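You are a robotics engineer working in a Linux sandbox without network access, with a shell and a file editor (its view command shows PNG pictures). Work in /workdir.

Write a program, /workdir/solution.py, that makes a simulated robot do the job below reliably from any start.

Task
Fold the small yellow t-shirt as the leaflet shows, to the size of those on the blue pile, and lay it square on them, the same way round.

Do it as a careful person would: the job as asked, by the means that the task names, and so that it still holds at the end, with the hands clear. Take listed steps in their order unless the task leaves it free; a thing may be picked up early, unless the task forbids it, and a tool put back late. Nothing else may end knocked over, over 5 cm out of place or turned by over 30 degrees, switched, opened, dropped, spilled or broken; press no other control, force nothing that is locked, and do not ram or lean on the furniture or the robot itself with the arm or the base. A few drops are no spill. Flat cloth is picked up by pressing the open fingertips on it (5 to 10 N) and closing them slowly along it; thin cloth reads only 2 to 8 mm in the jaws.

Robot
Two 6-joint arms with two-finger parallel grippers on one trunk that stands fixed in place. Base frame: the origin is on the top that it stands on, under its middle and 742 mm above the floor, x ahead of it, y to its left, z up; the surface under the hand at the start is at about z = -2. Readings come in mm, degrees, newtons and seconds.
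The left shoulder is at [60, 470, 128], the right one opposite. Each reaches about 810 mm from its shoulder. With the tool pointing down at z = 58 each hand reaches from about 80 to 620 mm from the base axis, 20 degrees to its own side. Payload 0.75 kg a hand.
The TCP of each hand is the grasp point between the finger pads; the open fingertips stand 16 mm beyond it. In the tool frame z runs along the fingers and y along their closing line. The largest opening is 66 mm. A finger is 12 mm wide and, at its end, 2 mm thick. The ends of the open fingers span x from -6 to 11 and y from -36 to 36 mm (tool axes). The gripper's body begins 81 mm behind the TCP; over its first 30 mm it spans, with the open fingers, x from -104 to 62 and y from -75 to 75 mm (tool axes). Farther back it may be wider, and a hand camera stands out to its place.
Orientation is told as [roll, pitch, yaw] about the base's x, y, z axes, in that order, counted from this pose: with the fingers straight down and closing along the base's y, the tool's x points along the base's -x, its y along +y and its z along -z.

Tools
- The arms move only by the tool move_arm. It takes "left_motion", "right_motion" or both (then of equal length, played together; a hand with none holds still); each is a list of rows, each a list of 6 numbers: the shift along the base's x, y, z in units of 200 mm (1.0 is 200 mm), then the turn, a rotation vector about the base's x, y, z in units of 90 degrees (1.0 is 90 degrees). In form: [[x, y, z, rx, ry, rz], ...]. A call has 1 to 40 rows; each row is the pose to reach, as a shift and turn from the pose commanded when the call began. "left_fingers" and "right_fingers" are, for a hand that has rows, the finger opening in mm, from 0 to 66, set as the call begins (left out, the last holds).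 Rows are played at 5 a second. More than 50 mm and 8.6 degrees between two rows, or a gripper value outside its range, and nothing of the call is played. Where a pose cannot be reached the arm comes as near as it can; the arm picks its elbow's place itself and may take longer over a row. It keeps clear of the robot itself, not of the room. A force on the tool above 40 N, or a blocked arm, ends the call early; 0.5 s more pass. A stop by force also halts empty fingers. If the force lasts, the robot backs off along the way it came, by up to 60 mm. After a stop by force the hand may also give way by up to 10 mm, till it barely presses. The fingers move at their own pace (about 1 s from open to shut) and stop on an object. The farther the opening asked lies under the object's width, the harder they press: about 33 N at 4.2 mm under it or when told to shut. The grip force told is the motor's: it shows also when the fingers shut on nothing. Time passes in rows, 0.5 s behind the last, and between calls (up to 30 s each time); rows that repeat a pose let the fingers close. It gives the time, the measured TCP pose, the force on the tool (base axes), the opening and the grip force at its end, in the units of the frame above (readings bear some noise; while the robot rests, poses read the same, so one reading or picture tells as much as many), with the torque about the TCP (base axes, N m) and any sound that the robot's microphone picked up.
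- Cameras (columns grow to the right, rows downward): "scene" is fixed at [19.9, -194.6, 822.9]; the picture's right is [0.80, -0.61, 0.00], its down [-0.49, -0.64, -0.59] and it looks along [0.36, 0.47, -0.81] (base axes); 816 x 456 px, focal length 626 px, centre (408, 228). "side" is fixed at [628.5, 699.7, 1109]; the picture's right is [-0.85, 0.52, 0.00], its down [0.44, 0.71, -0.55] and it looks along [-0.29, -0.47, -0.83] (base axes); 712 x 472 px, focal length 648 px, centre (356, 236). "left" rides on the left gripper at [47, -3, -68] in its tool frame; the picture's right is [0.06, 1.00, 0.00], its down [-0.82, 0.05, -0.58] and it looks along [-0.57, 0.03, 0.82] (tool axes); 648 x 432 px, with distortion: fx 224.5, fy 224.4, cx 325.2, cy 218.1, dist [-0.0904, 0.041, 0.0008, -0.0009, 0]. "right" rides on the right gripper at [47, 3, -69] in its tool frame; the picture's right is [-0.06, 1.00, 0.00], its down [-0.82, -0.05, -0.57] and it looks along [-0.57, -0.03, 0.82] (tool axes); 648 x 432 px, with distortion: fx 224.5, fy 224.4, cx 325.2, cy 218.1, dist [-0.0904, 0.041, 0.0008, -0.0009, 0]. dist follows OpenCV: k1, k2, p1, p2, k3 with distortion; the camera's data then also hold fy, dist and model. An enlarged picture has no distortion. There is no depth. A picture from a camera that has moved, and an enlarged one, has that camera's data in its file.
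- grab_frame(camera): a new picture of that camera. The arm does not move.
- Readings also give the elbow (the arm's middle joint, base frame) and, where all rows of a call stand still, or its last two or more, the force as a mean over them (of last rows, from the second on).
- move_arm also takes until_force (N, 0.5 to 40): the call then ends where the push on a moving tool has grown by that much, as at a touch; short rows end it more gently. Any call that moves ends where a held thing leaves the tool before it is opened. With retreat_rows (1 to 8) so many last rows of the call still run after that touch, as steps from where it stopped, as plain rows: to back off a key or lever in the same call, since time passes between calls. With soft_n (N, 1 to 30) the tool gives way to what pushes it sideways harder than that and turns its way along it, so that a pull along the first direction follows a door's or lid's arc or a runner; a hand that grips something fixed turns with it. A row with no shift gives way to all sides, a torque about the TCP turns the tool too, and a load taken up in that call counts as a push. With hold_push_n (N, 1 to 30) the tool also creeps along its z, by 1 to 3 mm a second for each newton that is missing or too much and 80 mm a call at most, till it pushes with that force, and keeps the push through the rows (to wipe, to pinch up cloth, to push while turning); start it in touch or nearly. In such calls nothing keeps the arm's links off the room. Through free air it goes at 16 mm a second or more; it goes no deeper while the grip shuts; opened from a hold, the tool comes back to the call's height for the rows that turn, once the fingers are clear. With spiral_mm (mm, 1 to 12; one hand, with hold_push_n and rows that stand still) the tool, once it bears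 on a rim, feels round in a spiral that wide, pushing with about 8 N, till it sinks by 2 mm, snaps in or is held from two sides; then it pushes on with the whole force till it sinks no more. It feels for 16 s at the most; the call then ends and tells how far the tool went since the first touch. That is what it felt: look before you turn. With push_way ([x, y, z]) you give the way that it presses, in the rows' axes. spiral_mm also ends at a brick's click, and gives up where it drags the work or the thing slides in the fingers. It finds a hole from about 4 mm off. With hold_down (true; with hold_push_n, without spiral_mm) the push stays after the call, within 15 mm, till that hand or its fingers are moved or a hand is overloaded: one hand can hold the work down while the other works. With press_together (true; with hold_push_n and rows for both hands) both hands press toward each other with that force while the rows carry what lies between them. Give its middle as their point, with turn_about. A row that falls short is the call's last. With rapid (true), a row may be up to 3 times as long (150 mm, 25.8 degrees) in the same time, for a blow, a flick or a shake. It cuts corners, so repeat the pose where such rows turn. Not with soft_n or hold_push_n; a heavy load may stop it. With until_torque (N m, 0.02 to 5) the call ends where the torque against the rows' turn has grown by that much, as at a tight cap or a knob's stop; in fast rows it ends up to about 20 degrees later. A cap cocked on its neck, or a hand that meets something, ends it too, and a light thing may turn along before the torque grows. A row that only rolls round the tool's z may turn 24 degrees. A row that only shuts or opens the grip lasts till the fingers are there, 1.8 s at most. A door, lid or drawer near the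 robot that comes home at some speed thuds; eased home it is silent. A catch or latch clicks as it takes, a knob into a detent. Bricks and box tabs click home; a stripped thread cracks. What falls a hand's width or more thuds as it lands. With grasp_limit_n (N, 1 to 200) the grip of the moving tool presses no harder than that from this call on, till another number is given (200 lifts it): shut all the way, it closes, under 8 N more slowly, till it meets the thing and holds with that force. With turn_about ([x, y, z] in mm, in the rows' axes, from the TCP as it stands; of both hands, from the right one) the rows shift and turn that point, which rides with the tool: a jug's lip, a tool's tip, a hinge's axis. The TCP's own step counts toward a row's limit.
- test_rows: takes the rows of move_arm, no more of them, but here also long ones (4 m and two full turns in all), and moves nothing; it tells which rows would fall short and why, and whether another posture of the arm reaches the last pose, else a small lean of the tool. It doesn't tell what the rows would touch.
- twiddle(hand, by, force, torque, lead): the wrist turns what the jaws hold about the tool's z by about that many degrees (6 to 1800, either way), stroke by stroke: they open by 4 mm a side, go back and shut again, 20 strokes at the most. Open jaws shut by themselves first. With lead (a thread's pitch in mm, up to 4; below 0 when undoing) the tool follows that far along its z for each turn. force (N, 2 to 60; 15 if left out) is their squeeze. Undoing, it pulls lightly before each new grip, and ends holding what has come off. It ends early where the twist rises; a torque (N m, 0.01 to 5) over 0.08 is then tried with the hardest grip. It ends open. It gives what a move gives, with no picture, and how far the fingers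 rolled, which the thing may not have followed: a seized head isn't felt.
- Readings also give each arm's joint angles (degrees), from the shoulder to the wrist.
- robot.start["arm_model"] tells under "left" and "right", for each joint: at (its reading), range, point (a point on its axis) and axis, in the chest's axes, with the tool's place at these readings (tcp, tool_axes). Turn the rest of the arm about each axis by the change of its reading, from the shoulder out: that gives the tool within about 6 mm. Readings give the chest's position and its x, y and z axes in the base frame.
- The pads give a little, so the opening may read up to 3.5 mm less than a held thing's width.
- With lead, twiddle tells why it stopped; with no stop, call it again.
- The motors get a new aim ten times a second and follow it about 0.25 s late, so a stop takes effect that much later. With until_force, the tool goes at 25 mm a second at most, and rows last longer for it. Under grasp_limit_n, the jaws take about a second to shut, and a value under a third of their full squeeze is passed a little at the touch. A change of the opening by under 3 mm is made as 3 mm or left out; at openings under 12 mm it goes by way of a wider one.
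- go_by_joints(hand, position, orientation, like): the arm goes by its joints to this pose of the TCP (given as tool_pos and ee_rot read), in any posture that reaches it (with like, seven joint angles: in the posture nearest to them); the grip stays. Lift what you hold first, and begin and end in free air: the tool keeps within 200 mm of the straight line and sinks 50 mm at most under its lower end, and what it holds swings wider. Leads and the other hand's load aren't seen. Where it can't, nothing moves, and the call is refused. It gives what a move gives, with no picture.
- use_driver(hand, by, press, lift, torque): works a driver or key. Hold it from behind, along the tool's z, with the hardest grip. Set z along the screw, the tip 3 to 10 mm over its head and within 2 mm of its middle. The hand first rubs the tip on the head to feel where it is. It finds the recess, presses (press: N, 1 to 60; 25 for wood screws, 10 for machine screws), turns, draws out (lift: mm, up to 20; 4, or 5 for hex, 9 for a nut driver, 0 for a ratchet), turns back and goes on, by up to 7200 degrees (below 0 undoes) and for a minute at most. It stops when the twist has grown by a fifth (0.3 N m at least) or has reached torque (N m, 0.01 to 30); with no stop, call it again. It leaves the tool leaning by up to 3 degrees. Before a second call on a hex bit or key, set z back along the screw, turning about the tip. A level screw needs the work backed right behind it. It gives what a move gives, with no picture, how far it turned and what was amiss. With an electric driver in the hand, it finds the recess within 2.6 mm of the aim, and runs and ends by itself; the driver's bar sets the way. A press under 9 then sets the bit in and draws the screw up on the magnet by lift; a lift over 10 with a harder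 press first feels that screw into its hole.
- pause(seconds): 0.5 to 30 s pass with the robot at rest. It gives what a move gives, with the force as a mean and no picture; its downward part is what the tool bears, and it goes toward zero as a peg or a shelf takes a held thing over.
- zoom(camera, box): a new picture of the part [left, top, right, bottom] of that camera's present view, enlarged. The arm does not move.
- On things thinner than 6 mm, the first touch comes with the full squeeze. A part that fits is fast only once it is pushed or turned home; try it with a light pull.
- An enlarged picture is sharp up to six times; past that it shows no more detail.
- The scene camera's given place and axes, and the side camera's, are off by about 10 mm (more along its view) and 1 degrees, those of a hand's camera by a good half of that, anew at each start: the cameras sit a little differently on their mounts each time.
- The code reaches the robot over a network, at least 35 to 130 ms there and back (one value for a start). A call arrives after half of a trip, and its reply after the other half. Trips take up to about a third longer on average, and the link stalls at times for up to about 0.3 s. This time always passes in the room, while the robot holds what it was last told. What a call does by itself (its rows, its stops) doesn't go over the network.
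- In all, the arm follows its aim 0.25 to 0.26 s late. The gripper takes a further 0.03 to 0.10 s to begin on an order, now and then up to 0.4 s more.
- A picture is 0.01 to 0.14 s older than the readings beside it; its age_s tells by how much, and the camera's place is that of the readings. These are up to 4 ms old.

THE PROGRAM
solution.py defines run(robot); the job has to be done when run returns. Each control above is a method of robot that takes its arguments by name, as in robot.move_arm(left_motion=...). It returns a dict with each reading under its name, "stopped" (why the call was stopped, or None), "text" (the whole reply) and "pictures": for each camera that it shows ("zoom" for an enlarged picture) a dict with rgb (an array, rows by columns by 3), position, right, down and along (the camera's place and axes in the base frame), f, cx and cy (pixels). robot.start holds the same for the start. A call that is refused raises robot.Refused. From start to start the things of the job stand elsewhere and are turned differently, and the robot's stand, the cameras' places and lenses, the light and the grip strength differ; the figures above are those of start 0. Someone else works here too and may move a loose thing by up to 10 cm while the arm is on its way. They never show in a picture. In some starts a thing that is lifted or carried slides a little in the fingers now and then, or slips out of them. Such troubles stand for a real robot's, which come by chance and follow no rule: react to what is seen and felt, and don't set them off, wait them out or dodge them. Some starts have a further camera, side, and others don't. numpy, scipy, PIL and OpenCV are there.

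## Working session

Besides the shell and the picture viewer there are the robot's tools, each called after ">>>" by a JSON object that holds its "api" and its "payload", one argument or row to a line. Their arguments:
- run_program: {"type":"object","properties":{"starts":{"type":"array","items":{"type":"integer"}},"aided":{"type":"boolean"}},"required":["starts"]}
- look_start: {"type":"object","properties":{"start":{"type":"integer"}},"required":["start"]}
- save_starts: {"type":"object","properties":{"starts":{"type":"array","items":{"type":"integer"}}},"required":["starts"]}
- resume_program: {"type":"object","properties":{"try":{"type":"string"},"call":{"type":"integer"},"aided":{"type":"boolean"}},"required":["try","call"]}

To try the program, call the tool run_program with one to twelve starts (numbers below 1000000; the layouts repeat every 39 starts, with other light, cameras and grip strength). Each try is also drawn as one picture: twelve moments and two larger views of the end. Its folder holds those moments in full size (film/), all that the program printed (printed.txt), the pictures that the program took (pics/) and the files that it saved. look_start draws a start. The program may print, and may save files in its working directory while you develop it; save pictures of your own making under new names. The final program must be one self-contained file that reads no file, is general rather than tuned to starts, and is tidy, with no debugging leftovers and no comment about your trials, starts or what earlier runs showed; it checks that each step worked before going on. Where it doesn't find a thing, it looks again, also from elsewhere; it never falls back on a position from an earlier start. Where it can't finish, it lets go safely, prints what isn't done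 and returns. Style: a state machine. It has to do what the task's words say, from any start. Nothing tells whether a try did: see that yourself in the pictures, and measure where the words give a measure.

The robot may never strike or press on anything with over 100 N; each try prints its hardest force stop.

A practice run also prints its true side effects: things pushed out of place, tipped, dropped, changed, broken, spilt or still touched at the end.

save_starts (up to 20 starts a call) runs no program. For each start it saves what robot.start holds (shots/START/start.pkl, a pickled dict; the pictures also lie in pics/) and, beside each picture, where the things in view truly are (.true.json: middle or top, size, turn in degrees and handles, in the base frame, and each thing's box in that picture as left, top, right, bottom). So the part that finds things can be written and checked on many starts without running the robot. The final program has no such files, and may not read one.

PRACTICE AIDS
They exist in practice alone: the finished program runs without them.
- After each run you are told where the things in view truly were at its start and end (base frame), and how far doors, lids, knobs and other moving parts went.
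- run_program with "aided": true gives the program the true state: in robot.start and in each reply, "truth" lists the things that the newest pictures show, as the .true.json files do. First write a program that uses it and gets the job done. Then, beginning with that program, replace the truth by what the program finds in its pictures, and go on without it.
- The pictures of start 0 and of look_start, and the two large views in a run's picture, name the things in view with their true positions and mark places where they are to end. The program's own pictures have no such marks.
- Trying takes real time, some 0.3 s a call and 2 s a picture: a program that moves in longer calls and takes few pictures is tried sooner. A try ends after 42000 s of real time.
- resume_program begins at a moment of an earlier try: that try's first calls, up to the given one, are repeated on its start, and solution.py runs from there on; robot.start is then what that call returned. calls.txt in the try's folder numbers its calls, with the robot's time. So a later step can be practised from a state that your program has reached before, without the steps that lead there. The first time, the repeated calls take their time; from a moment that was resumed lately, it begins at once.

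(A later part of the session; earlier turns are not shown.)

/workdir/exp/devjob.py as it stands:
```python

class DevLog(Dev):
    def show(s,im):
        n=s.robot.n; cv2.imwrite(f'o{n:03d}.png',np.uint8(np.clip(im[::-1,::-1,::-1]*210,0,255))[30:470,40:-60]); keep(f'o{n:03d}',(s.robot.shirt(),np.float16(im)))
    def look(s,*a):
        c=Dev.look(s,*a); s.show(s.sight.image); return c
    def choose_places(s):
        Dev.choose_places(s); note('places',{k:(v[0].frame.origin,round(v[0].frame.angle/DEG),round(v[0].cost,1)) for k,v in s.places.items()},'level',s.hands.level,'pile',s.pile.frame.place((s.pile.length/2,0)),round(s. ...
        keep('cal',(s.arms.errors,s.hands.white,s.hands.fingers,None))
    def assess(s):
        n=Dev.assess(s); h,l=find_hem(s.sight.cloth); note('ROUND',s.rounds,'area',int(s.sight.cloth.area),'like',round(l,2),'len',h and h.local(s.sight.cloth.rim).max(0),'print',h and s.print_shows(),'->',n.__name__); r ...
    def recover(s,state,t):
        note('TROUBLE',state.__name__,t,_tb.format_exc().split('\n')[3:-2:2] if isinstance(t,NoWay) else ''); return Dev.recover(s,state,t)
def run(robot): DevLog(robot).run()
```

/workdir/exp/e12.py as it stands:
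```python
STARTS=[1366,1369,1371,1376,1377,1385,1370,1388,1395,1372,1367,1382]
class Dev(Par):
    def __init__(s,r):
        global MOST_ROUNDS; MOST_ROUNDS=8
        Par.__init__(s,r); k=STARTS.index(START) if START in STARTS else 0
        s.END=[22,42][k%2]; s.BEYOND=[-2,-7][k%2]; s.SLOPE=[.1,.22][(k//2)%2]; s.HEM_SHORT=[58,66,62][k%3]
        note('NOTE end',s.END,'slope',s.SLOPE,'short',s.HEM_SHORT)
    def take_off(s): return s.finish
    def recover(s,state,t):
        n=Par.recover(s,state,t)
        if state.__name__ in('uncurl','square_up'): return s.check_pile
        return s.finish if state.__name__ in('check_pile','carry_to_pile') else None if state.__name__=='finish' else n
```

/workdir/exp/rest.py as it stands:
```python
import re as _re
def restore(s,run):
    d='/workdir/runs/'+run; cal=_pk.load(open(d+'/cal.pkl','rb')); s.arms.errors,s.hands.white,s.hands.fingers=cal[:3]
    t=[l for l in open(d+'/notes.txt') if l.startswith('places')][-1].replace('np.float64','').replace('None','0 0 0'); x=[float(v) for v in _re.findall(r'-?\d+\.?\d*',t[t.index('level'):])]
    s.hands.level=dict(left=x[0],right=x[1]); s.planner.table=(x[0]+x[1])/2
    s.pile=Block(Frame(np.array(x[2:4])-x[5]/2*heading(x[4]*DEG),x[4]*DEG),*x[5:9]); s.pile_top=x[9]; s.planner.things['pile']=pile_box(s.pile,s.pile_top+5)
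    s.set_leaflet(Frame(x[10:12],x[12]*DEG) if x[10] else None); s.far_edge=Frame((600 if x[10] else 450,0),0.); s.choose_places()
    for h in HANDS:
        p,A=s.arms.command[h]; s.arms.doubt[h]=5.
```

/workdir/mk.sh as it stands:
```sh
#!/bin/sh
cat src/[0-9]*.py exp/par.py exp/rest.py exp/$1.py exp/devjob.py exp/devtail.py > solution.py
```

```bash
cd /workdir && cat src/70_hands.py src/60_cloth.py; cat fk.sh
```

```text
# ---------------------------------------------------------------- what the hands can do

# The way of a hand that lets a fold go: share of the opening along the jaws, way onward, and rise.
UNCURLING = [(0.25, 0, 2), (0.5, 0, 4), (0.5, 3, 6), (0.5, 20, 22), (0.5, 25, 55)]


def shifted(hand, q, shift):
    """The joints that move the fingertips by this much; at a joint's limit the tool turns a little."""
    point, axes = forward(hand, q)
    exact = inverse(hand, point + shift, axes)
    if ((exact > JOINT_LOW) & (exact < JOINT_HIGH)).all() and abs(exact - q).max() < 1:
        return exact

    def misfit(x):
        reached, turned = forward(hand, x)
        return np.r_[reached - point - shift, 30 * turn_between(axes, turned), 10 * (x - q)]

    return least_squares(misfit, np.clip(q, JOINT_LOW, JOINT_HIGH), bounds=(JOINT_LOW, JOINT_HIGH), max_nfev=15).x


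def parked(hand):
    return inverse(hand, np.array([280, SIDE[hand] * 420, 260.0]), tool_axes(-SIDE[hand] * 0.3))


def looking(hand, target, distance, yaw):
    """Joints with which the hand's camera has the target in the middle of its clear view."""
    for lean in sorted(np.arange(-30, 60, 3) * DEG, key=abs):
        axes = tool_axes(yaw, lean, azimuth(hand, target))
        q = inverse(hand, target - axes @ ([47, 0, -84] + distance * np.array([-0.14, 0, 0.99])), axes)
        if joint_room(q) > 0.08:
            return q
    raise NoWay("the camera cannot be brought there")


def give(hand, point):
    """How far the soft arm has to aim beyond a surface to press on it with about 8 N."""
    return norm(point[:2] - SHOULDER[hand][:2]) / 48


def between(first, last, count):
    return np.linspace(first, last, count + 1)[1:]


class Hands:
    """Travels, looks, pinches cloth, carries it and lets it go."""

    def __init__(self, robot):
        self.arms, self.planner = Arms(robot), Planner()
        self.holding, self.level, self.fingers, self.white = set(), {}, {}, {}

    def joints(self):
        return {hand: self.arms.joints(hand) for hand in HANDS}

    def tips(self, hand):
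        return self.arms.pose(hand)[0]

    def ridge(self, hand):
        """The bearing of the ridge of cloth between the jaws."""
        return bearing(self.arms.aim(hand)[1][:, 1]) - np.pi / 2

    def go(self, paths, fingers=None, **options):
        """Plays joint paths; returns whether they ended at the force asked for."""
        fault = self.arms.play(paths, fingers, **options)
        if fault and ("until_force" not in options or "left the tool" in fault or "reach" in fault):
            raise Trouble(fault)
        for hand in self.holding:
            if self.arms.opening(hand) < 0.5:
                raise Trouble("the %s hand holds nothing" % hand)
        return bool(fault)

    def nudge(self, shifts, fingers=None, **options):
        return self.go({hand: [shifted(hand, self.arms.joints(hand), shift)]
                        for hand, shift in shifts.items()}, fingers, **options)

    def travel(self, ways, fingers=None):
        """Takes empty hands through free air to the first joints of their ways, and on along these."""
        start = self.joints()
        paths = self.planner.free_way(start, {**start, **{hand: way[0] for hand, way in ways.items()}})
        self.go({hand: [*paths[hand][1:], *way[1:]] for hand, way in ways.items()}, fingers, step=90)
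        for hand in ways:
            self.arms.hangs_free(hand)

    def plan_on(self, ways):
        now = self.joints()
        return self.planner.plan(ways, now, {hand: now[hand] for hand in HANDS if hand not in ways})[0]

    def plan_anew(self, ways, opening):
        return self.planner.plan(ways, {}, {hand: parked(hand) for hand in HANDS if hand not in ways}, opening)

    def view(self, hand):
        view = self.arms.view(hand)
        view.clear, view.white = ~grown(self.fingers[hand], 4), self.white[hand]
        return view

    def hover(self, postures, opening):
        """Brings hands above these postures, parks an idle one, and gives what each lags by."""
        ways = {hand: [parked(hand)] * 2 for hand in HANDS if hand not in self.holding}
        ways.update({hand: [shifted(hand, q, height * UP) for height in (80, 35)] for hand, q in postures.items()})
        self.travel(ways, dict.fromkeys(postures, opening))
        return {hand: (forward(hand, q)[0] - self.tips(hand)) * [1, 1, 0] for hand, q in postures.items()}

    def press(self, postures, opening):
        """Sets the open fingertips down at these postures till they press with 5 N or a little more."""
        lag = self.hover(postures, opening)
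        depth = {hand: give(hand, self.tips(hand)) for hand in postures}
        self.go({hand: [shifted(hand, q, lag[hand] + z * UP) for z in (18, 9, 4, 5 - depth[hand])]
                 for hand, q in postures.items()})
        for _ in range(16):
            light = [hand for hand in postures if self.arms.force(hand)[2] < 5]
            if not light:
                return
            self.nudge({hand: -0.4 * depth[hand] * UP for hand in light})
        raise Trouble("the fingers feel nothing under them")

    def pinch(self, paths, opening, inward):
        """Pinches up cloth at the beginning of the paths, or farther inward; gives the rest of the paths."""
        empty = list(paths)
        for deeper in (0, 11, 24):
            self.press({hand: shifted(hand, paths[hand][0], at_height(deeper * inward[hand], 0.0))
                        for hand in empty}, opening)
            if self.arms.play({hand: [self.arms.joints(hand)] for hand in empty}, 0, hold_push_n=5):
                self.nudge(dict.fromkeys(empty, 0), 0)
            else:
                for hand in empty:
                    self.arms.pressed(hand, give(hand, self.tips(hand)))
            self.holding |= {hand for hand in empty if self.arms.opening(hand) >= 0.7}
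            empty = [hand for hand in empty if hand not in self.holding]
            if not empty:
                return {hand: path[1:] for hand, path in paths.items()}
            self.nudge(dict.fromkeys(empty, 45 * UP))
        self.nudge(dict.fromkeys(paths, 15 * UP))
        self.let_go(paths)
        raise Trouble("the pinch caught nothing")

    def drag(self, paths, opening):
        """Presses the fingertips on the cloth and keeps them pressed along the paths."""
        self.press({hand: path[0] for hand, path in paths.items()}, opening)
        beyond = {hand: self.arms.aim(hand)[0] - forward(hand, path[0])[0] for hand, path in paths.items()}
        self.go({hand: [shifted(hand, q, beyond[hand]) for q in path[1:]] for hand, path in paths.items()},
                step=14, hold_push_n=2)
        for hand in paths:
            self.arms.pressed(hand, 0.6 * give(hand, self.tips(hand)))
        self.nudge(dict.fromkeys(paths, 70 * UP))

    def settle(self, goals, rounds=2):
        """Makes up for what the soft arms have fallen short of these places by."""
        for _ in range(rounds):
            misses = {hand: (goal - self.tips(hand)) * [1, 1, 0.6] for hand, goal in goals.items()}
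            misses = {hand: miss for hand, miss in misses.items() if norm(miss) > 8 / rounds}
            if misses:
                self.nudge(misses)

    def let_go(self, hands, opening=30.0):
        self.holding -= set(hands)
        self.nudge(dict.fromkeys(hands, 0), opening)
        self.go({hand: [shifted(hand, self.arms.joints(hand), rise * UP - 6 * self.arms.aim(hand)[1][:, 2])
                        for rise in (15, 60)] for hand in hands})

    def jaws_toward(self, hand, way):
        jaws = self.arms.aim(hand)[1][:, 1]
        return np.sign(jaws[:2] @ way) * jaws

    def keep_one_finger(self, hands, opening, way):
        """Changes the opening and moves that way by half as much, so that one finger stays where it presses."""
        change = max(abs(opening - self.arms.opening(hand)) for hand in hands)
        self.go({hand: [shifted(hand, self.arms.joints(hand), share * change / 2 * self.jaws_toward(hand, way))
                        for share in between(0.25, 1, round(change / 20))] for hand in hands}, opening)

    def let_uncurl(self, hands, opening, away):
        """Opens with one finger going up and the other away, so that the doubled edge can spring straight."""
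        self.holding -= set(hands)
        self.nudge(dict.fromkeys(hands, 0), 16)
        paths = {}
        for hand in hands:
            now, jaws = self.arms.joints(hand), self.jaws_toward(hand, away)
            wanted = min(10, self.planner.clearance(hand, body(hand, now, opening)) - 1)
            for room in (1, 0.5, 0.25, 0):
                paths[hand] = [shifted(hand, now, at_height(room * (part * jaws[:2] + on * away), part * abs(jaws[2]) + rise))
                               for part, on, rise in np.multiply(UNCURLING, [opening, 1, 1])]
                if self.planner.clearance(hand, body(hand, np.array(paths[hand]), opening)).min() > wanted:
                    break
        if self.arms.play(paths, opening):
            self.nudge(dict.fromkeys(hands, 50 * UP))

    def middle(self):
        return (self.tips("left") + self.tips("right"))[:2] / 2

    def gap(self):
        return norm((self.tips("left") - self.tips("right"))[:2])

    def draw_apart(self, postures):
        """Goes toward these postures till the cloth between the hands is taut."""
        for _ in range(3):
            if not self.go({hand: [q] for hand, q in postures.items()}, step=12, until_force=5.5):
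                return
            apart = unit(self.tips("left") - self.tips("right"))
            self.nudge({hand: SIDE[hand] * 6 * apart for hand in HANDS})
            if (self.arms.force("right") - self.arms.force("left")) @ apart > 9:
                return



# ---------------------------------------------------------------- the shirt's shape

# The flat shirt in its own frame: u runs from the hem to the collar, v across from the middle.
HALF_HEM, SHIRT_LENGTH = 155.0, 425.0
HALF_BODY = np.array([(0, HALF_HEM), (375, HALF_HEM), (SHIRT_LENGTH, 50)])
HALF_STRIP = np.array([(0, 90), (408, 90), (SHIRT_LENGTH, 50)])
SLEEVE = np.array([(245, HALF_HEM), (243, 205), (318, 252), (375, HALF_HEM)])


class Frame:
    """A place and a direction on the table."""

    def __init__(self, origin, angle):
        self.origin, self.angle = np.array(origin, float), angle
        self.along, self.across = heading(angle), normal(heading(angle))

    def place(self, local):
        return self.origin + np.asarray(local, float) @ [self.along, self.across]

    def local(self, xy):
        return (np.asarray(xy)[..., :2] - self.origin) @ np.transpose([self.along, self.across])


def along_polyline(corners, step):
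    corners = np.asarray(corners, float)
    return np.concatenate([np.linspace(a, b, 1 + int(norm(a - b) / step), endpoint=False)
                           for a, b in zip(corners, corners[1:])])


class Outline:
    """What a thing covers of the table."""

    def __init__(self, grid, mask):
        self.grid, self.mask = grid, mask
        self.points = grid.xy[mask]
        self.area = len(self.points) * grid.cell ** 2
        inside, outside = (cv2.distanceTransform(np.uint8(part), cv2.DIST_L2, 5) for part in (mask, ~mask))
        self.field = cv2.GaussianBlur(inside - outside - (mask - 0.5), (0, 0), 1) * grid.cell
        contour = max(cv2.findContours(np.uint8(mask), cv2.RETR_EXTERNAL, cv2.CHAIN_APPROX_NONE)[0], key=len)
        self.rim = grid.place(contour[:, 0])
        self.bends = grid.place(cv2.approxPolyDP(contour, 7 / grid.cell, True)[:, 0])

    def core(self):
        return np.average(self.points, 0, self.field[self.mask] ** 4)

    def depth(self, xy):
        """How far inside the outline these places lie."""
        return self.grid.sample(self.field, xy)

    def inward(self, tip, reach=40):
        """The way into the cloth from a place on its rim, and the share of the cloth around that place."""
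        near = self.points[norm(self.points - tip) < reach]
        return unit(near.mean(0) - tip), len(near) * self.grid.cell ** 2 / (np.pi * reach ** 2)

    def farthest(self, way, around, reach):
        near = self.rim[norm(self.rim - around) < max(reach, norm(self.rim - around).min() + 5)]
        return near[np.argmax(near @ way)]

    def inside(self, near, inset):
        """The place this far inside the rim, where the rim is nearest."""
        edge = self.rim[norm(self.rim - near).argmin()]
        return edge + inset * self.inward(edge, 20)[0]

    def tips(self):
        """The outline's corners, each with the share of cloth around it."""
        shares = [self.inward(bend)[1] for bend in self.bends]
        return [(bend, share) for bend, share in zip(self.bends, shares) if share < 0.43]

    def fit(self, frame, rim, stiffness=10.0):
        """Moves the frame so that these points of its own, a little sheared or widened, lie on the rim.

        Gives the frame and the points' depths.
        """
        def misfit(x):
            bent = rim + np.outer(rim[:, 1], x[3:]) / HALF_HEM
            return np.r_[self.depth(Frame(frame.origin + x[:2], frame.angle + x[2] / 200).place(bent)),
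                         np.tile(x[3:], 20) * stiffness / 10]
        x = least_squares(misfit, np.zeros(5), loss="cauchy", f_scale=3, max_nfev=30).x
        return Frame(frame.origin + x[:2], frame.angle + x[2] / 200), misfit(x)[:len(rim)]


def find_hem(cloth):
    """The frame of the straight end that looks most like the hem, and how well it does (0 to 1)."""
    sides = [along_polyline([(5, side * HALF_HEM), (125, side * HALF_HEM)], 10) for side in (1, -1)]
    end = along_polyline([(0, 5 - HALF_HEM), (0, HALF_HEM)], 10)
    best = (None, 0.0)
    for (a, _), (b, _) in itertools.permutations(cloth.tips(), 2):
        frame = Frame((a + b) / 2, bearing(normal(b - a)))
        if not 250 < norm(a - b) < 345 or cloth.depth(frame.place((80, 0))) < 30:
            continue
        frame, depths = cloth.fit(frame, np.concatenate([*sides, end]), 1.0)
        parts = np.split(np.exp(-(depths / 10) ** 2), [len(sides[0]), 2 * len(sides[0])])
        u, v = frame.local(cloth.rim).T
        beyond = np.maximum(-u, abs(v) - HALF_HEM)[u < 125].max(initial=0)
        likeness = np.prod([part.mean() for part in parts]) ** (1 / 3) * np.exp(-(beyond / 55) ** 4)
        best = max(best, (frame, likeness), key=lambda found: found[1])
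    return best


# A folded thing: the frame at the middle of its square end, its size, and how far its outline is off square.
Block = namedtuple("Block", "frame length width bulge dent")


def middle_of(block):
    return block.frame.place((block.length / 2, 0))


def corners_of(block):
    return block.frame.place([(u, side * block.width / 2) for u in (0, block.length) for side in (1, -1)])


def fit_block(outline, angle):
    """Measures a folded shirt whose collar points about that way."""
    frame = Frame(outline.points.mean(0), angle)
    for _ in range(4):
        u, v = frame.local(outline.rim).T
        band = (u > u.min() + 25) & (u < u.max() - 45) & (abs(v) > 40)
        sides = [band & (v * sign > 0) for sign in (1, -1)]
        if min(side.sum() for side in sides) < 10:
            raise Trouble("it has no straight sides")
        slope = np.mean([theilslopes(v[side][::3], u[side][::3])[0] for side in sides])
        frame = Frame(frame.origin, frame.angle + slope)
    left, right = (np.median(v[side]) for side in sides)
    foot = (u < 0) & (v < left - 20) & (v > right + 20)
    if not foot.any():
        raise Trouble("it has no straight end")
    end = np.median(u[foot])
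    beyond = np.maximum.reduce([v - left, right - v, end - u])
    return Block(Frame(frame.place((end, (left + right) / 2)), frame.angle), u.max() - end, left - right,
                 beyond.max(), -beyond[band | foot].min())

#!/bin/bash
# dry runs, two at a time
printf '%s\n' "$@" | xargs -P2 -I{} sh -c 'OMP_NUM_THREADS=1 timeout 100 python3 fake.py {} 2>&1 | uniq | cut -c1-200 | tail -n 4 | sed "s/^/{}: /"'
```

```bash
cd /workdir && cat src/65_room.py && sed 's/s.END=\[22,42\]/s.SQUARE=0; s.END=[22,42]/' exp/e12.py > exp/e12t.py && ./mk.sh e12t && ./fk.sh 1366 1367 && tail -n 25 /tmp/f_start1366/notes.txt | cut -c1-200
```

```text
# ---------------------------------------------------------------- the other things on the table

MAP = Grid((-180, -520), (600, 560), 1.5)
CARD_LEAN, CARD_HALF_WIDTH, CARD_HEIGHT = 28 * DEG, 210.0, 265.0


def middle_of_drawings(views, frame, table):
    """Where along the leaflet's foot its row of yellow drawings has its middle."""
    across, up = np.meshgrid(np.arange(-550, 550, 2.0), np.arange(160, 260, 2.0))
    face = at_height(frame.place(np.stack([up * np.sin(CARD_LEAN), across], -1)), table + up * np.cos(CARD_LEAN))
    yellow, seen = 0, 0
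    for view in views:
        image, clear = view.colours_at(face)
        yellow, seen = yellow + (is_yellow(image) & clear), seen + clear
    drawn = across[0, (yellow > 0.5 * seen + 0.6).sum(0) > 2]
    return (drawn[0] + drawn[-1]) / 2 if len(drawn) and abs(np.ptp(drawn) - 378) < 35 else np.inf


def find_leaflet(views, points, table):
    """The frame at the middle of the leaflet's foot, pointing to its back, from points on its print."""
    height = points[:, 2] - table
    points = points[(height > 12) & (height < CARD_HEIGHT) & (points[:, 0] > 250) & (norm(points) < 900)]
    setback, high = (points[:, 2] - table) * np.tan(CARD_LEAN), points[:, 2] > table + 60
    if high.sum() < 30:
        return None
    votes = []
    for angle in np.arange(-50, 50) * DEG:
        feet = np.sort((points[:, :2] @ heading(angle) - setback)[high])
        counts = np.searchsorted(feet, feet + 12) - np.arange(len(feet))
        votes.append((counts.max(), angle, feet[counts.argmax()] + 6))
    _, angle, foot = max(votes)
    frame = Frame(foot * heading(angle), angle)
    u, v = frame.local(points).T
    middle = middle_of_drawings(views, frame, table) - 10
    on_card = (abs(u - setback) < 10) & (abs(v - middle) < CARD_HALF_WIDTH)
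    if on_card.sum() < 50 or np.ptp(points[on_card, 2]) < 80:
        return None
    slope, shift = np.polyfit(v[on_card], (u - setback)[on_card], 1)
    return Frame(frame.place((shift + slope * middle, middle)), angle - slope)


def leaflet_box(frame, table):
    axes = spin(2, frame.angle) @ spin(1, CARD_LEAN)
    return Box(at_height(frame.origin, table) + axes @ [60, 0, 150], axes, (60, CARD_HALF_WIDTH + 10, 155))


def find_pile(views, z, before=None):
    """The pile's top as a block, from views that have the whole of it between them."""
    blue, seen = 0, 0
    for view in views:
        image, clear = view.colours(MAP, z)
        blue, seen = blue + (is_blue(image) & clear), seen + clear
    mask = ndimage.binary_fill_holes(largest_part(grown(grown(grown(blue > 0.7 * seen, 2), -5), 3)))
    if not 25000 < mask.sum() * MAP.cell ** 2 < 70000:
        return None
    outline = Outline(MAP, mask)
    corners = cv2.boxPoints(cv2.minAreaRect(np.float32(outline.rim)))
    frame = Frame(corners.mean(0), bearing(max(np.diff(corners, axis=0), key=norm)))
    if before:
        return fit_block(outline, frame.angle + np.pi * (frame.along @ before.frame.along < 0))
    u, v = frame.local(outline.points).T
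    shade = np.log(mosaic(views, MAP, z)[..., 2] + 0.02)
    lines = abs(cv2.GaussianBlur(shade, (0, 0), 1.5) - cv2.GaussianBlur(shade, (0, 0), 4))[mask]

    def collar_signs(depth):
        """The collar's end has sloping shoulders, and the collar's seams show near it."""
        return np.log(lines[(depth > 18) & (depth < 60) & (abs(v) < 50)].mean()) - 2 * np.log((depth < 16).sum())

    turned = collar_signs(u - u.min()) > collar_signs(u.max() - u)
    return fit_block(outline, frame.angle + np.pi * turned)


def height_of(block, points):
    """The height of a folded thing's top, from the points in space that lie on it."""
    u, v = block.frame.local(points).T
    on_top = (u > 15) & (u < block.length - 25) & (abs(v) < block.width / 2 - 15) & (abs(points[:, 2] - 50) < 50)
    return np.median(points[on_top, 2]) if on_top.sum() >= 5 else None


def pile_under(view, pile, z):
    """Where the pile has got to under the shirt, from what still shows of its rim."""
    image, clear = view.colours(MAP, z)
    shirt = convex(largest_part(grown(is_yellow(image) & clear, -1)))
    rim = Outline(MAP, largest_part(grown(grown(shirt | is_blue(image) & clear, 3), -3))).rim[::3]
    shows = Outline(MAP, shirt).depth(rim) < -5

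    def moved(x):
        return Frame(Frame(middle_of(pile) + x[:2], pile.frame.angle + x[2] / 100).place((-pile.length / 2, 0)),
                     pile.frame.angle + x[2] / 100)

    def misfit(x):
        u, v = moved(x).local(rim).T
        depth = np.minimum.reduce([u, pile.width / 2 - abs(v), pile.length - 0.35 * abs(abs(v) - 48) - u])
        return np.r_[np.where(shows, depth, np.maximum(depth, 0)), np.tile(x / 8, 200)]

    return pile._replace(frame=moved(least_squares(misfit, np.zeros(3), loss="soft_l1", f_scale=3).x))


def convex(mask):
    if not mask.any():
        raise Trouble("the shirt is not found")
    return MAP.fill(cv2.convexHull(np.float32(MAP.xy[mask]))[:, 0])


def pile_box(pile, top):
    return Box(at_height(middle_of(pile), top - 50), spin(2, pile.frame.angle), (pile.length / 2 + 3, pile.width / 2 + 5, 50))


def find_far_edge(views, table):
    """The frame, pointing outward, on the straight line ahead across which the colour changes most."""
    grid = Grid((200, -420), (680, 420), 3.0)
    image = mosaic(views, grid, table)
    bare = ~grown(is_yellow(image) | is_blue(image) | (image.sum(-1) < 0.1), 4)
    xy, colours, steps = grid.xy[bare], np.log(image[bare] + 0.02), []
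    colours += 3 * (colours - colours.mean(1, keepdims=True))
    for angle in np.arange(-25, 26) * DEG:
        strips = np.clip((xy @ heading(angle) - 340) / 3, 0, 90).astype(int)
        means = np.array([np.bincount(strips, channel, 91) for channel in colours.T]) / (np.bincount(strips, None, 91) + 1)
        step = norm((means[:, 5:-1] - means[:, 1:-5]).T)
        steps.append((step.max(), angle, 350 + 3 * step.argmax()))
    _, angle, distance = max(steps)
    return Frame(distance * heading(angle), angle)

1367: 1367 2 time 220
1366: 1366 1 time 268
#184 pic left
#185 pic right
#186 249.8s/27 rows 3 l:[200 190 200] F[0 0 0] w66.0/0 r:[ 200 -190  200] F[0 0 0] w66.0/0 
#187 pic left
#188 pic right
#189 251.0s/27 rows 3 l:[230 190 300] F[0 0 0] w66.0/0 r:[ 230 -190  300] F[0 0 0] w66.0/0 
#190 pic left
#191 pic right
#192 254.0s/27 rows 12 l:[580 247 123] F[0 0 0] w56.0/0 r:[ 580 -286  123] F[0 0 0] w56.0/0 
#193 255.6s/27 rows 5 l:[564 159  92] F[0 0 0] w56.0/0 r:[ 564 -197   92] F[0 0 0] w56.0/0 
#194 256.4s/27 rows 1 l:[564 159  92] F[0 0 0] w3/0 r:[ 564 -197   92] F[0 0 0] w3/0 
#195 257.8s/27 rows 4 l:[541 151  92] F[0 0 0] w3/0 r:[ 497 -202   92] F[0 0 0] w3/0 
#196 258.6s/27 rows 1 l:[541 151  92] F[0 0 0] w50.0/0 r:[ 497 -202   92] F[0 0 0] w50.0/0 
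#197 260.2s/27 rows 5 l:[462 219 196] F[0 0 0] w50.0/0 r:[ 402 -273  196] F[0 0 0] w50.0/0 
#198 262.6s/27 rows 9 l:[280 420 260] F[0 0 0] w66.0/0 r:[ 280 -420  260] F[0 0 0] w66.0/0 
#199 264.0s/27 rows 4 l:[200 200 300] F[0 0 0] w66.0/0 r:[ 200 -200  300] F[0 0 0] w66.0/0 
#200 pic left
#201 pic right
#202 265.2s/27 rows 3 l:[200 190 200] F[0 0 0] w66.0/0 r:[ 200 -190  200] F[0 0 0] w66.0/0 
#203 pic left
#204 pic right
#205 266.4s/27 rows 3 l:[230 190 300] F[0 0 0] w66.0/0 r:[ 230 -190  300] F[0 0 0] w66.0/0 
#206 pic left
#207 pic right
#208 267.6s/27 rows 3 l:[280 420 260] F[0 0 0] w66.0/0 r:[ 280 -420  260] F[0 0 0] w66.0/0 
```

```bash
cd /workdir && grep -n "BLOCK\|TROUBLE\|Trace" /tmp/f_start1366/notes.txt /tmp/f_start1367/notes.txt | cut -c1-220; ./mk.sh e12 && cp -r src src_022
```

```text
/tmp/f_start1366/notes.txt:150:BLOCK strip [483   1] 180.0 [420 177   4   3]
/tmp/f_start1366/notes.txt:169:BLOCK packet [304   2] -179.9 [216 172   3   3]
/tmp/f_start1366/notes.txt:172:BLOCK laid [0 0] 0.3 [222 180   1   1] [ 107 -245    3] [] uncurl
/tmp/f_start1366/notes.txt:184:BLOCK laid [ 0 -1] 0.4 [222 180   1   1] [ 106 -245    3] [] square_up
/tmp/f_start1366/notes.txt:198:BLOCK laid [ 0 -1] 0.3 [222 180   1   1] [ 106 -245    3] [] square_up
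/tmp/f_start1366/notes.txt:212:BLOCK laid [ 0 -1] 0.3 [222 180   1   1] [ 106 -245    3] [] finish
/tmp/f_start1367/notes.txt:127:BLOCK strip [ 61 -19] -15.0 [421 176   4   2]
/tmp/f_start1367/notes.txt:145:BLOCK packet [210 -39] -15.1 [215 173   3   2]
/tmp/f_start1367/notes.txt:148:BLOCK laid [0 0] -0.6 [221 181   1   1] [211 208 172] [] uncurl
/tmp/f_start1367/notes.txt:159:BLOCK laid [0 0] -0.6 [221 181   1   2] [211 208 172] [] square_up
/tmp/f_start1367/notes.txt:172:BLOCK laid [0 0] -0.5 [221 181   1   2] [212 208 172] [] square_up
/tmp/f_start1367/notes.txt:185:BLOCK laid [0 0] -0.5 [221 181   1   1] [212 208 172] [] finish
```

>>> {"api": "run_program", "payload": {
  "starts": [1366,1369,1371,1376,1377,1385,1370,1388,1395,1372,1367,1382],
  "aided": true
}}

```text
start 1366: the program ran to its end; ended at 391 s after 278 calls; force stops 0; side effects: none; picture: runs/022_start1366/film.png
truly, at the start (base frame, mm): small yellow t-shirt middle [271.0, 56.0, 17.0], its own corners (two of the hem, then the upper outer ends) [[223.0, 28.0, -2.0], [275.0, 63.0, -4.0], [311.0, -2.0, -4.0], [215.0, 166.0, -4.0]], the middle of its top edge [313.0, 96.0, -3.0], 22% lying open; leaflet middle [564.0, -31.0, 127.0], turned -97.0 degrees; folded blue t-shirt middle [107.0, -246.0, 26.0], turned -86.0 degrees; folded blue t-shirt middle [106.0, -257.0, 5.0], turned -89.0 degrees
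truly, at the end (base frame, mm): small yellow t-shirt middle [92.0, -252.0, 50.0], its own corners (two of the hem, then the upper outer ends) [[189.0, -197.0, 38.0], [183.0, -265.0, 47.0], [99.0, -290.0, 45.0], [109.0, -252.0, 52.0]], the middle of its top edge [196.0, -240.0, 38.0], 26% lying open; folded blue t-shirt middle [112.0, -246.0, 26.0], turned -88.0 degrees; folded blue t-shirt middle [111.0, -257.0, 5.0], turned -91.0 degrees

start 1369: the program ran to its end; ended at 358 s after 236 calls; force stops 0; side effects: none; picture: runs/022_start1369/film.png
truly, at the start (base frame, mm): small yellow t-shirt middle [246.0, 32.0, 15.0], its own corners (two of the hem, then the upper outer ends) [[191.0, 19.0, -4.0], [251.0, 37.0, -5.0], [265.0, -36.0, -6.0], [226.0, 153.0, -5.0]], the middle of its top edge [298.0, 57.0, -5.0], 22% lying open; leaflet middle [492.0, 9.0, 126.0], turned -102.0 degrees; folded blue t-shirt middle [123.0, -211.0, 24.0], turned -83.0 degrees; folded blue t-shirt middle [125.0, -213.0, 3.0], turned -85.0 degrees
truly, at the end (base frame, mm): small yellow t-shirt middle [110.0, -221.0, 48.0], its own corners (two of the hem, then the upper outer ends) [[178.0, -102.0, 46.0], [209.0, -225.0, 45.0], [119.0, -215.0, 50.0], [142.0, -224.0, 40.0]], the middle of its top edge [205.0, -199.0, 44.0], 25% lying open; folded blue t-shirt middle [124.0, -211.0, 24.0], turned -83.0 degrees; folded blue t-shirt middle [126.0, -213.0, 3.0], turned -85.0 degrees

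start 1371: the program ran to its end; ended at 281 s after 201 calls; force stops 0; side effects: none; picture: runs/022_start1371/film.png
truly, at the start (base frame, mm): small yellow t-shirt middle [264.0, 90.0, 21.0], its own corners (two of the hem, then the upper outer ends) [[218.0, 59.0, 3.0], [267.0, 97.0, 1.0], [307.0, 35.0, 1.0], [201.0, 196.0, 1.0]], the middle of its top edge [303.0, 133.0, 1.0], 22% lying open; folded blue t-shirt middle [263.0, -234.0, 31.0], turned -97.0 degrees; folded blue t-shirt middle [261.0, -248.0, 10.0], turned -100.0 degrees; leaflet middle [611.0, 92.0, 132.0], turned -101.0 degrees
truly, at the end (base frame, mm): small yellow t-shirt middle [249.0, -237.0, 55.0], its own corners (two of the hem, then the upper outer ends) [[367.0, -182.0, 55.0], [335.0, -287.0, 48.0], [269.0, -278.0, 51.0], [234.0, -234.0, 46.0]], the middle of its top edge [345.0, -242.0, 48.0], 26% lying open; folded blue t-shirt middle [269.0, -236.0, 31.0], turned -99.0 degrees; folded blue t-shirt middle [266.0, -248.0, 10.0], turned -101.0 degrees

start 1376: the program ran to its end; ended at 383 s after 274 calls; force stops 0; side effects: none; picture: runs/022_start1376/film.png
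truly, at the start (base frame, mm): small yellow t-shirt middle [325.0, 40.0, 16.0], its own corners (two of the hem, then the upper outer ends) [[272.0, 23.0, -3.0], [330.0, 45.0, -4.0], [350.0, -26.0, -5.0], [296.0, 160.0, -4.0]], the middle of its top edge [375.0, 69.0, -4.0], 22% lying open; folded blue t-shirt middle [206.0, -255.0, 25.0], turned -80.0 degrees; folded blue t-shirt middle [208.0, -257.0, 4.0], turned -82.0 degrees; leaflet middle [609.0, -68.0, 127.0], turned -74.0 degrees
truly, at the end (base frame, mm): small yellow t-shirt middle [197.0, -262.0, 48.0], its own corners (two of the hem, then the upper outer ends) [[307.0, -219.0, 48.0], [306.0, -261.0, 48.0], [220.0, -247.0, 53.0], [212.0, -276.0, 43.0]], the middle of its top edge [281.0, -235.0, 42.0], 26% lying open; folded blue t-shirt middle [231.0, -255.0, 25.0], turned -82.0 degrees; folded blue t-shirt middle [227.0, -256.0, 4.0], turned -82.0 degrees

start 1377: the program ran to its end; ended at 403 s after 279 calls; force stops 0; side effects: none; picture: runs/022_start1377/film.png
truly, at the start (base frame, mm): small yellow t-shirt middle [225.0, 131.0, 21.0], its own corners (two of the hem, then the upper outer ends) [[176.0, 105.0, 2.0], [229.0, 137.0, 1.0], [262.0, 72.0, 0.0], [174.0, 243.0, 1.0]], the middle of its top edge [269.0, 169.0, 1.0], 21% lying open; folded blue t-shirt middle [165.0, -208.0, 30.0], turned -92.0 degrees; folded blue t-shirt middle [164.0, -217.0, 9.0], turned -95.0 degrees; leaflet middle [586.0, 135.0, 132.0], turned -85.0 degrees
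truly, at the end (base frame, mm): small yellow t-shirt middle [156.0, -214.0, 54.0], its own corners (two of the hem, then the upper outer ends) [[270.0, -181.0, 47.0], [245.0, -253.0, 50.0], [191.0, -219.0, 60.0], [200.0, -244.0, 52.0]], the middle of its top edge [253.0, -219.0, 47.0], 24% lying open; folded blue t-shirt middle [171.0, -210.0, 30.0], turned -91.0 degrees; folded blue t-shirt middle [170.0, -218.0, 9.0], turned -94.0 degrees
lay_by_hem: the left hand did not get there

start 1385: the program ran to its end; ended at 370 s after 243 calls; force stops 0; side effects: none; picture: runs/022_start1385/film.png
truly, at the start (base frame, mm): small yellow t-shirt middle [204.0, 125.0, 21.0], its own corners (two of the hem, then the upper outer ends) [[151.0, 110.0, 2.0], [209.0, 131.0, 1.0], [228.0, 59.0, 1.0], [177.0, 246.0, 1.0]], the middle of its top edge [255.0, 154.0, 1.0], 22% lying open; leaflet middle [481.0, 125.0, 132.0], turned -103.0 degrees; folded blue t-shirt middle [153.0, -246.0, 31.0], turned -105.0 degrees; folded blue t-shirt middle [149.0, -252.0, 10.0], turned -107.0 degrees
truly, at the end (base frame, mm): small yellow t-shirt middle [136.0, -249.0, 56.0], its own corners (two of the hem, then the upper outer ends) [[259.0, -233.0, 50.0], [227.0, -274.0, 53.0], [135.0, -226.0, 61.0], [141.0, -282.0, 50.0]], the middle of its top edge [229.0, -282.0, 55.0], 26% lying open; folded blue t-shirt middle [153.0, -248.0, 31.0], turned -106.0 degrees; folded blue t-shirt middle [148.0, -253.0, 10.0], turned -108.0 degrees; leaflet middle [486.0, 126.0, 132.0], turned -104.0 degrees

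start 1370: the program ran to its end; ended at 346 s after 247 calls; force stops 0; side effects: none; picture: runs/022_start1370/film.png
truly, at the start (base frame, mm): small yellow t-shirt middle [162.0, 88.0, 19.0], its own corners (two of the hem, then the upper outer ends) [[106.0, 91.0, 0.0], [168.0, 91.0, -1.0], [162.0, 18.0, -2.0], [176.0, 210.0, -1.0]], the middle of its top edge [219.0, 98.0, -1.0], 22% lying open; leaflet middle [495.0, 136.0, 130.0], turned -103.0 degrees; folded blue t-shirt middle [-6.0, -202.0, 28.0], turned -102.0 degrees; folded blue t-shirt middle [-10.0, -217.0, 7.0], turned -105.0 degrees
truly, at the end (base frame, mm): small yellow t-shirt middle [221.0, 98.0, 10.0], its own corners (two of the hem, then the upper outer ends) [[161.0, 230.0, 2.0], [121.0, 64.0, 6.0], [184.0, 55.0, 17.0], [203.0, 94.0, 27.0]], the middle of its top edge [111.0, 113.0, -1.0], 29% lying open; leaflet middle [498.0, 132.0, 130.0], turned -103.0 degrees; folded blue t-shirt middle [-6.0, -202.0, 28.0], turned -102.0 degrees
carry_to_pile: the folds did not give the pile's size

start 1388: the program ran to its end; ended at 383 s after 271 calls; force stops 0; side effects: none; picture: runs/022_start1388/film.png
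truly, at the start (base frame, mm): small yellow t-shirt middle [196.0, 37.0, 18.0], its own corners (two of the hem, then the upper outer ends) [[153.0, 1.0, 0.0], [198.0, 44.0, -2.0], [244.0, -14.0, -2.0], [123.0, 136.0, -2.0]], the middle of its top edge [231.0, 83.0, -1.0], 22% lying open; leaflet middle [446.0, 192.0, 129.0], turned -93.0 degrees; folded blue t-shirt middle [106.0, -237.0, 28.0], turned -109.0 degrees; folded blue t-shirt middle [100.0, -240.0, 7.0], turned -111.0 degrees
truly, at the end (base frame, mm): small yellow t-shirt middle [91.0, -235.0, 51.0], its own corners (two of the hem, then the upper outer ends) [[212.0, -187.0, 55.0], [162.0, -284.0, 47.0], [91.0, -219.0, 47.0], [102.0, -272.0, 43.0]], the middle of its top edge [181.0, -271.0, 44.0], 27% lying open; leaflet middle [449.0, 198.0, 129.0], turned -93.0 degrees; folded blue t-shirt middle [106.0, -237.0, 28.0], turned -109.0 degrees; folded blue t-shirt middle [100.0, -240.0, 7.0], turned -111.0 degrees
make_room: the right hand did not get there

start 1395: the program ran to its end; ended at 320 s after 227 calls; force stops 0; side effects: none; picture: runs/022_start1395/film.png
truly, at the start (base frame, mm): small yellow t-shirt middle [232.0, 65.0, 21.0], its own corners (two of the hem, then the upper outer ends) [[184.0, 36.0, 3.0], [235.0, 72.0, 1.0], [272.0, 8.0, 1.0], [174.0, 174.0, 1.0]], the middle of its top edge [273.0, 106.0, 1.0], 22% lying open; leaflet middle [544.0, -98.0, 132.0], turned -67.0 degrees; folded blue t-shirt middle [213.0, -235.0, 31.0], turned -110.0 degrees; folded blue t-shirt middle [208.0, -237.0, 10.0], turned -112.0 degrees
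truly, at the end (base frame, mm): small yellow t-shirt middle [213.0, 100.0, 15.0], its own corners (two of the hem, then the upper outer ends) [[109.0, 112.0, 15.0], [117.0, 73.0, 4.0], [194.0, 114.0, 14.0], [188.0, 100.0, 27.0]], the middle of its top edge [101.0, 103.0, 1.0], 22% lying open; folded blue t-shirt middle [213.0, -235.0, 31.0], turned -110.0 degrees; folded blue t-shirt middle [208.0, -237.0, 10.0], turned -112.0 degrees; leaflet middle [542.0, -99.0, 132.0], turned -69.0 degrees
carry_to_pile: the folds did not give the pile's size

start 1372: the program ran to its end; ended at 390 s after 256 calls; force stops 0; side effects: none; picture: runs/022_start1372/film.png
truly, at the start (base frame, mm): small yellow t-shirt middle [195.0, 42.0, 14.0], its own corners (two of the hem, then the upper outer ends) [[152.0, 7.0, -5.0], [197.0, 49.0, -6.0], [242.0, -10.0, -6.0], [124.0, 143.0, -6.0]], the middle of its top edge [230.0, 88.0, -6.0], 22% lying open; leaflet middle [447.0, 73.0, 125.0], turned -103.0 degrees; folded blue t-shirt middle [89.0, -189.0, 24.0], turned -77.0 degrees; folded blue t-shirt middle [92.0, -193.0, 3.0], turned -79.0 degrees
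truly, at the end (base frame, mm): small yellow t-shirt middle [78.0, -194.0, 47.0], its own corners (two of the hem, then the upper outer ends) [[173.0, -134.0, 54.0], [190.0, -198.0, 49.0], [77.0, -213.0, 50.0], [78.0, -144.0, 44.0]], the middle of its top edge [157.0, -143.0, 52.0], 25% lying open; folded blue t-shirt middle [89.0, -189.0, 24.0], turned -77.0 degrees; folded blue t-shirt middle [92.0, -193.0, 3.0], turned -79.0 degrees; leaflet middle [453.0, 73.0, 125.0], turned -102.0 degrees

start 1367: the program ran to its end; ended at 241 s after 174 calls; force stops 0; side effects: none; picture: runs/022_start1367/film.png
truly, at the start (base frame, mm): small yellow t-shirt middle [124.0, -120.0, 18.0], its own corners (two of the hem, then the upper outer ends) [[179.0, -112.0, -1.0], [119.0, -124.0, -2.0], [110.0, -51.0, -3.0], [135.0, -243.0, -2.0]], the middle of its top edge [71.0, -141.0, -2.0], 22% lying open; folded blue t-shirt middle [212.0, 209.0, 27.0], turned 82.0 degrees; folded blue t-shirt middle [215.0, 220.0, 6.0], turned 80.0 degrees
truly, at the end (base frame, mm): small yellow t-shirt middle [244.0, 167.0, 43.0], its own corners (two of the hem, then the upper outer ends) [[286.0, 89.0, 1.0], [236.0, 30.0, 1.0], [218.0, 204.0, 46.0], [231.0, 189.0, 53.0]], the middle of its top edge [123.0, 226.0, 39.0], 30% lying open; folded blue t-shirt middle [212.0, 209.0, 27.0], turned 82.0 degrees; folded blue t-shirt middle [215.0, 220.0, 6.0], turned 80.0 degrees

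start 1382: the program ran to its end; ended at 230 s after 156 calls; force stops 0; side effects: none; picture: runs/022_start1382/film.png
truly, at the start (base frame, mm): small yellow t-shirt middle [163.0, -100.0, 17.0], its own corners (two of the hem, then the upper outer ends) [[214.0, -77.0, -2.0], [159.0, -106.0, -3.0], [131.0, -38.0, -4.0], [206.0, -216.0, -3.0]], the middle of its top edge [117.0, -135.0, -3.0], 22% lying open; folded blue t-shirt middle [99.0, 237.0, 26.0], turned 90.0 degrees; folded blue t-shirt middle [101.0, 247.0, 5.0], turned 88.0 degrees
truly, at the end (base frame, mm): small yellow t-shirt middle [296.0, -211.0, 10.0], its own corners (two of the hem, then the upper outer ends) [[272.0, -271.0, -3.0], [358.0, -461.0, 11.0], [339.0, -173.0, 3.0], [308.0, 7.0, 1.0]], the middle of its top edge [212.0, -76.0, -3.0], 38% lying open; folded blue t-shirt middle [99.0, 237.0, 26.0], turned 90.0 degrees; folded blue t-shirt middle [101.0, 247.0, 5.0], turned 88.0 degrees
spread_by_ends: the left hand did not get there
```

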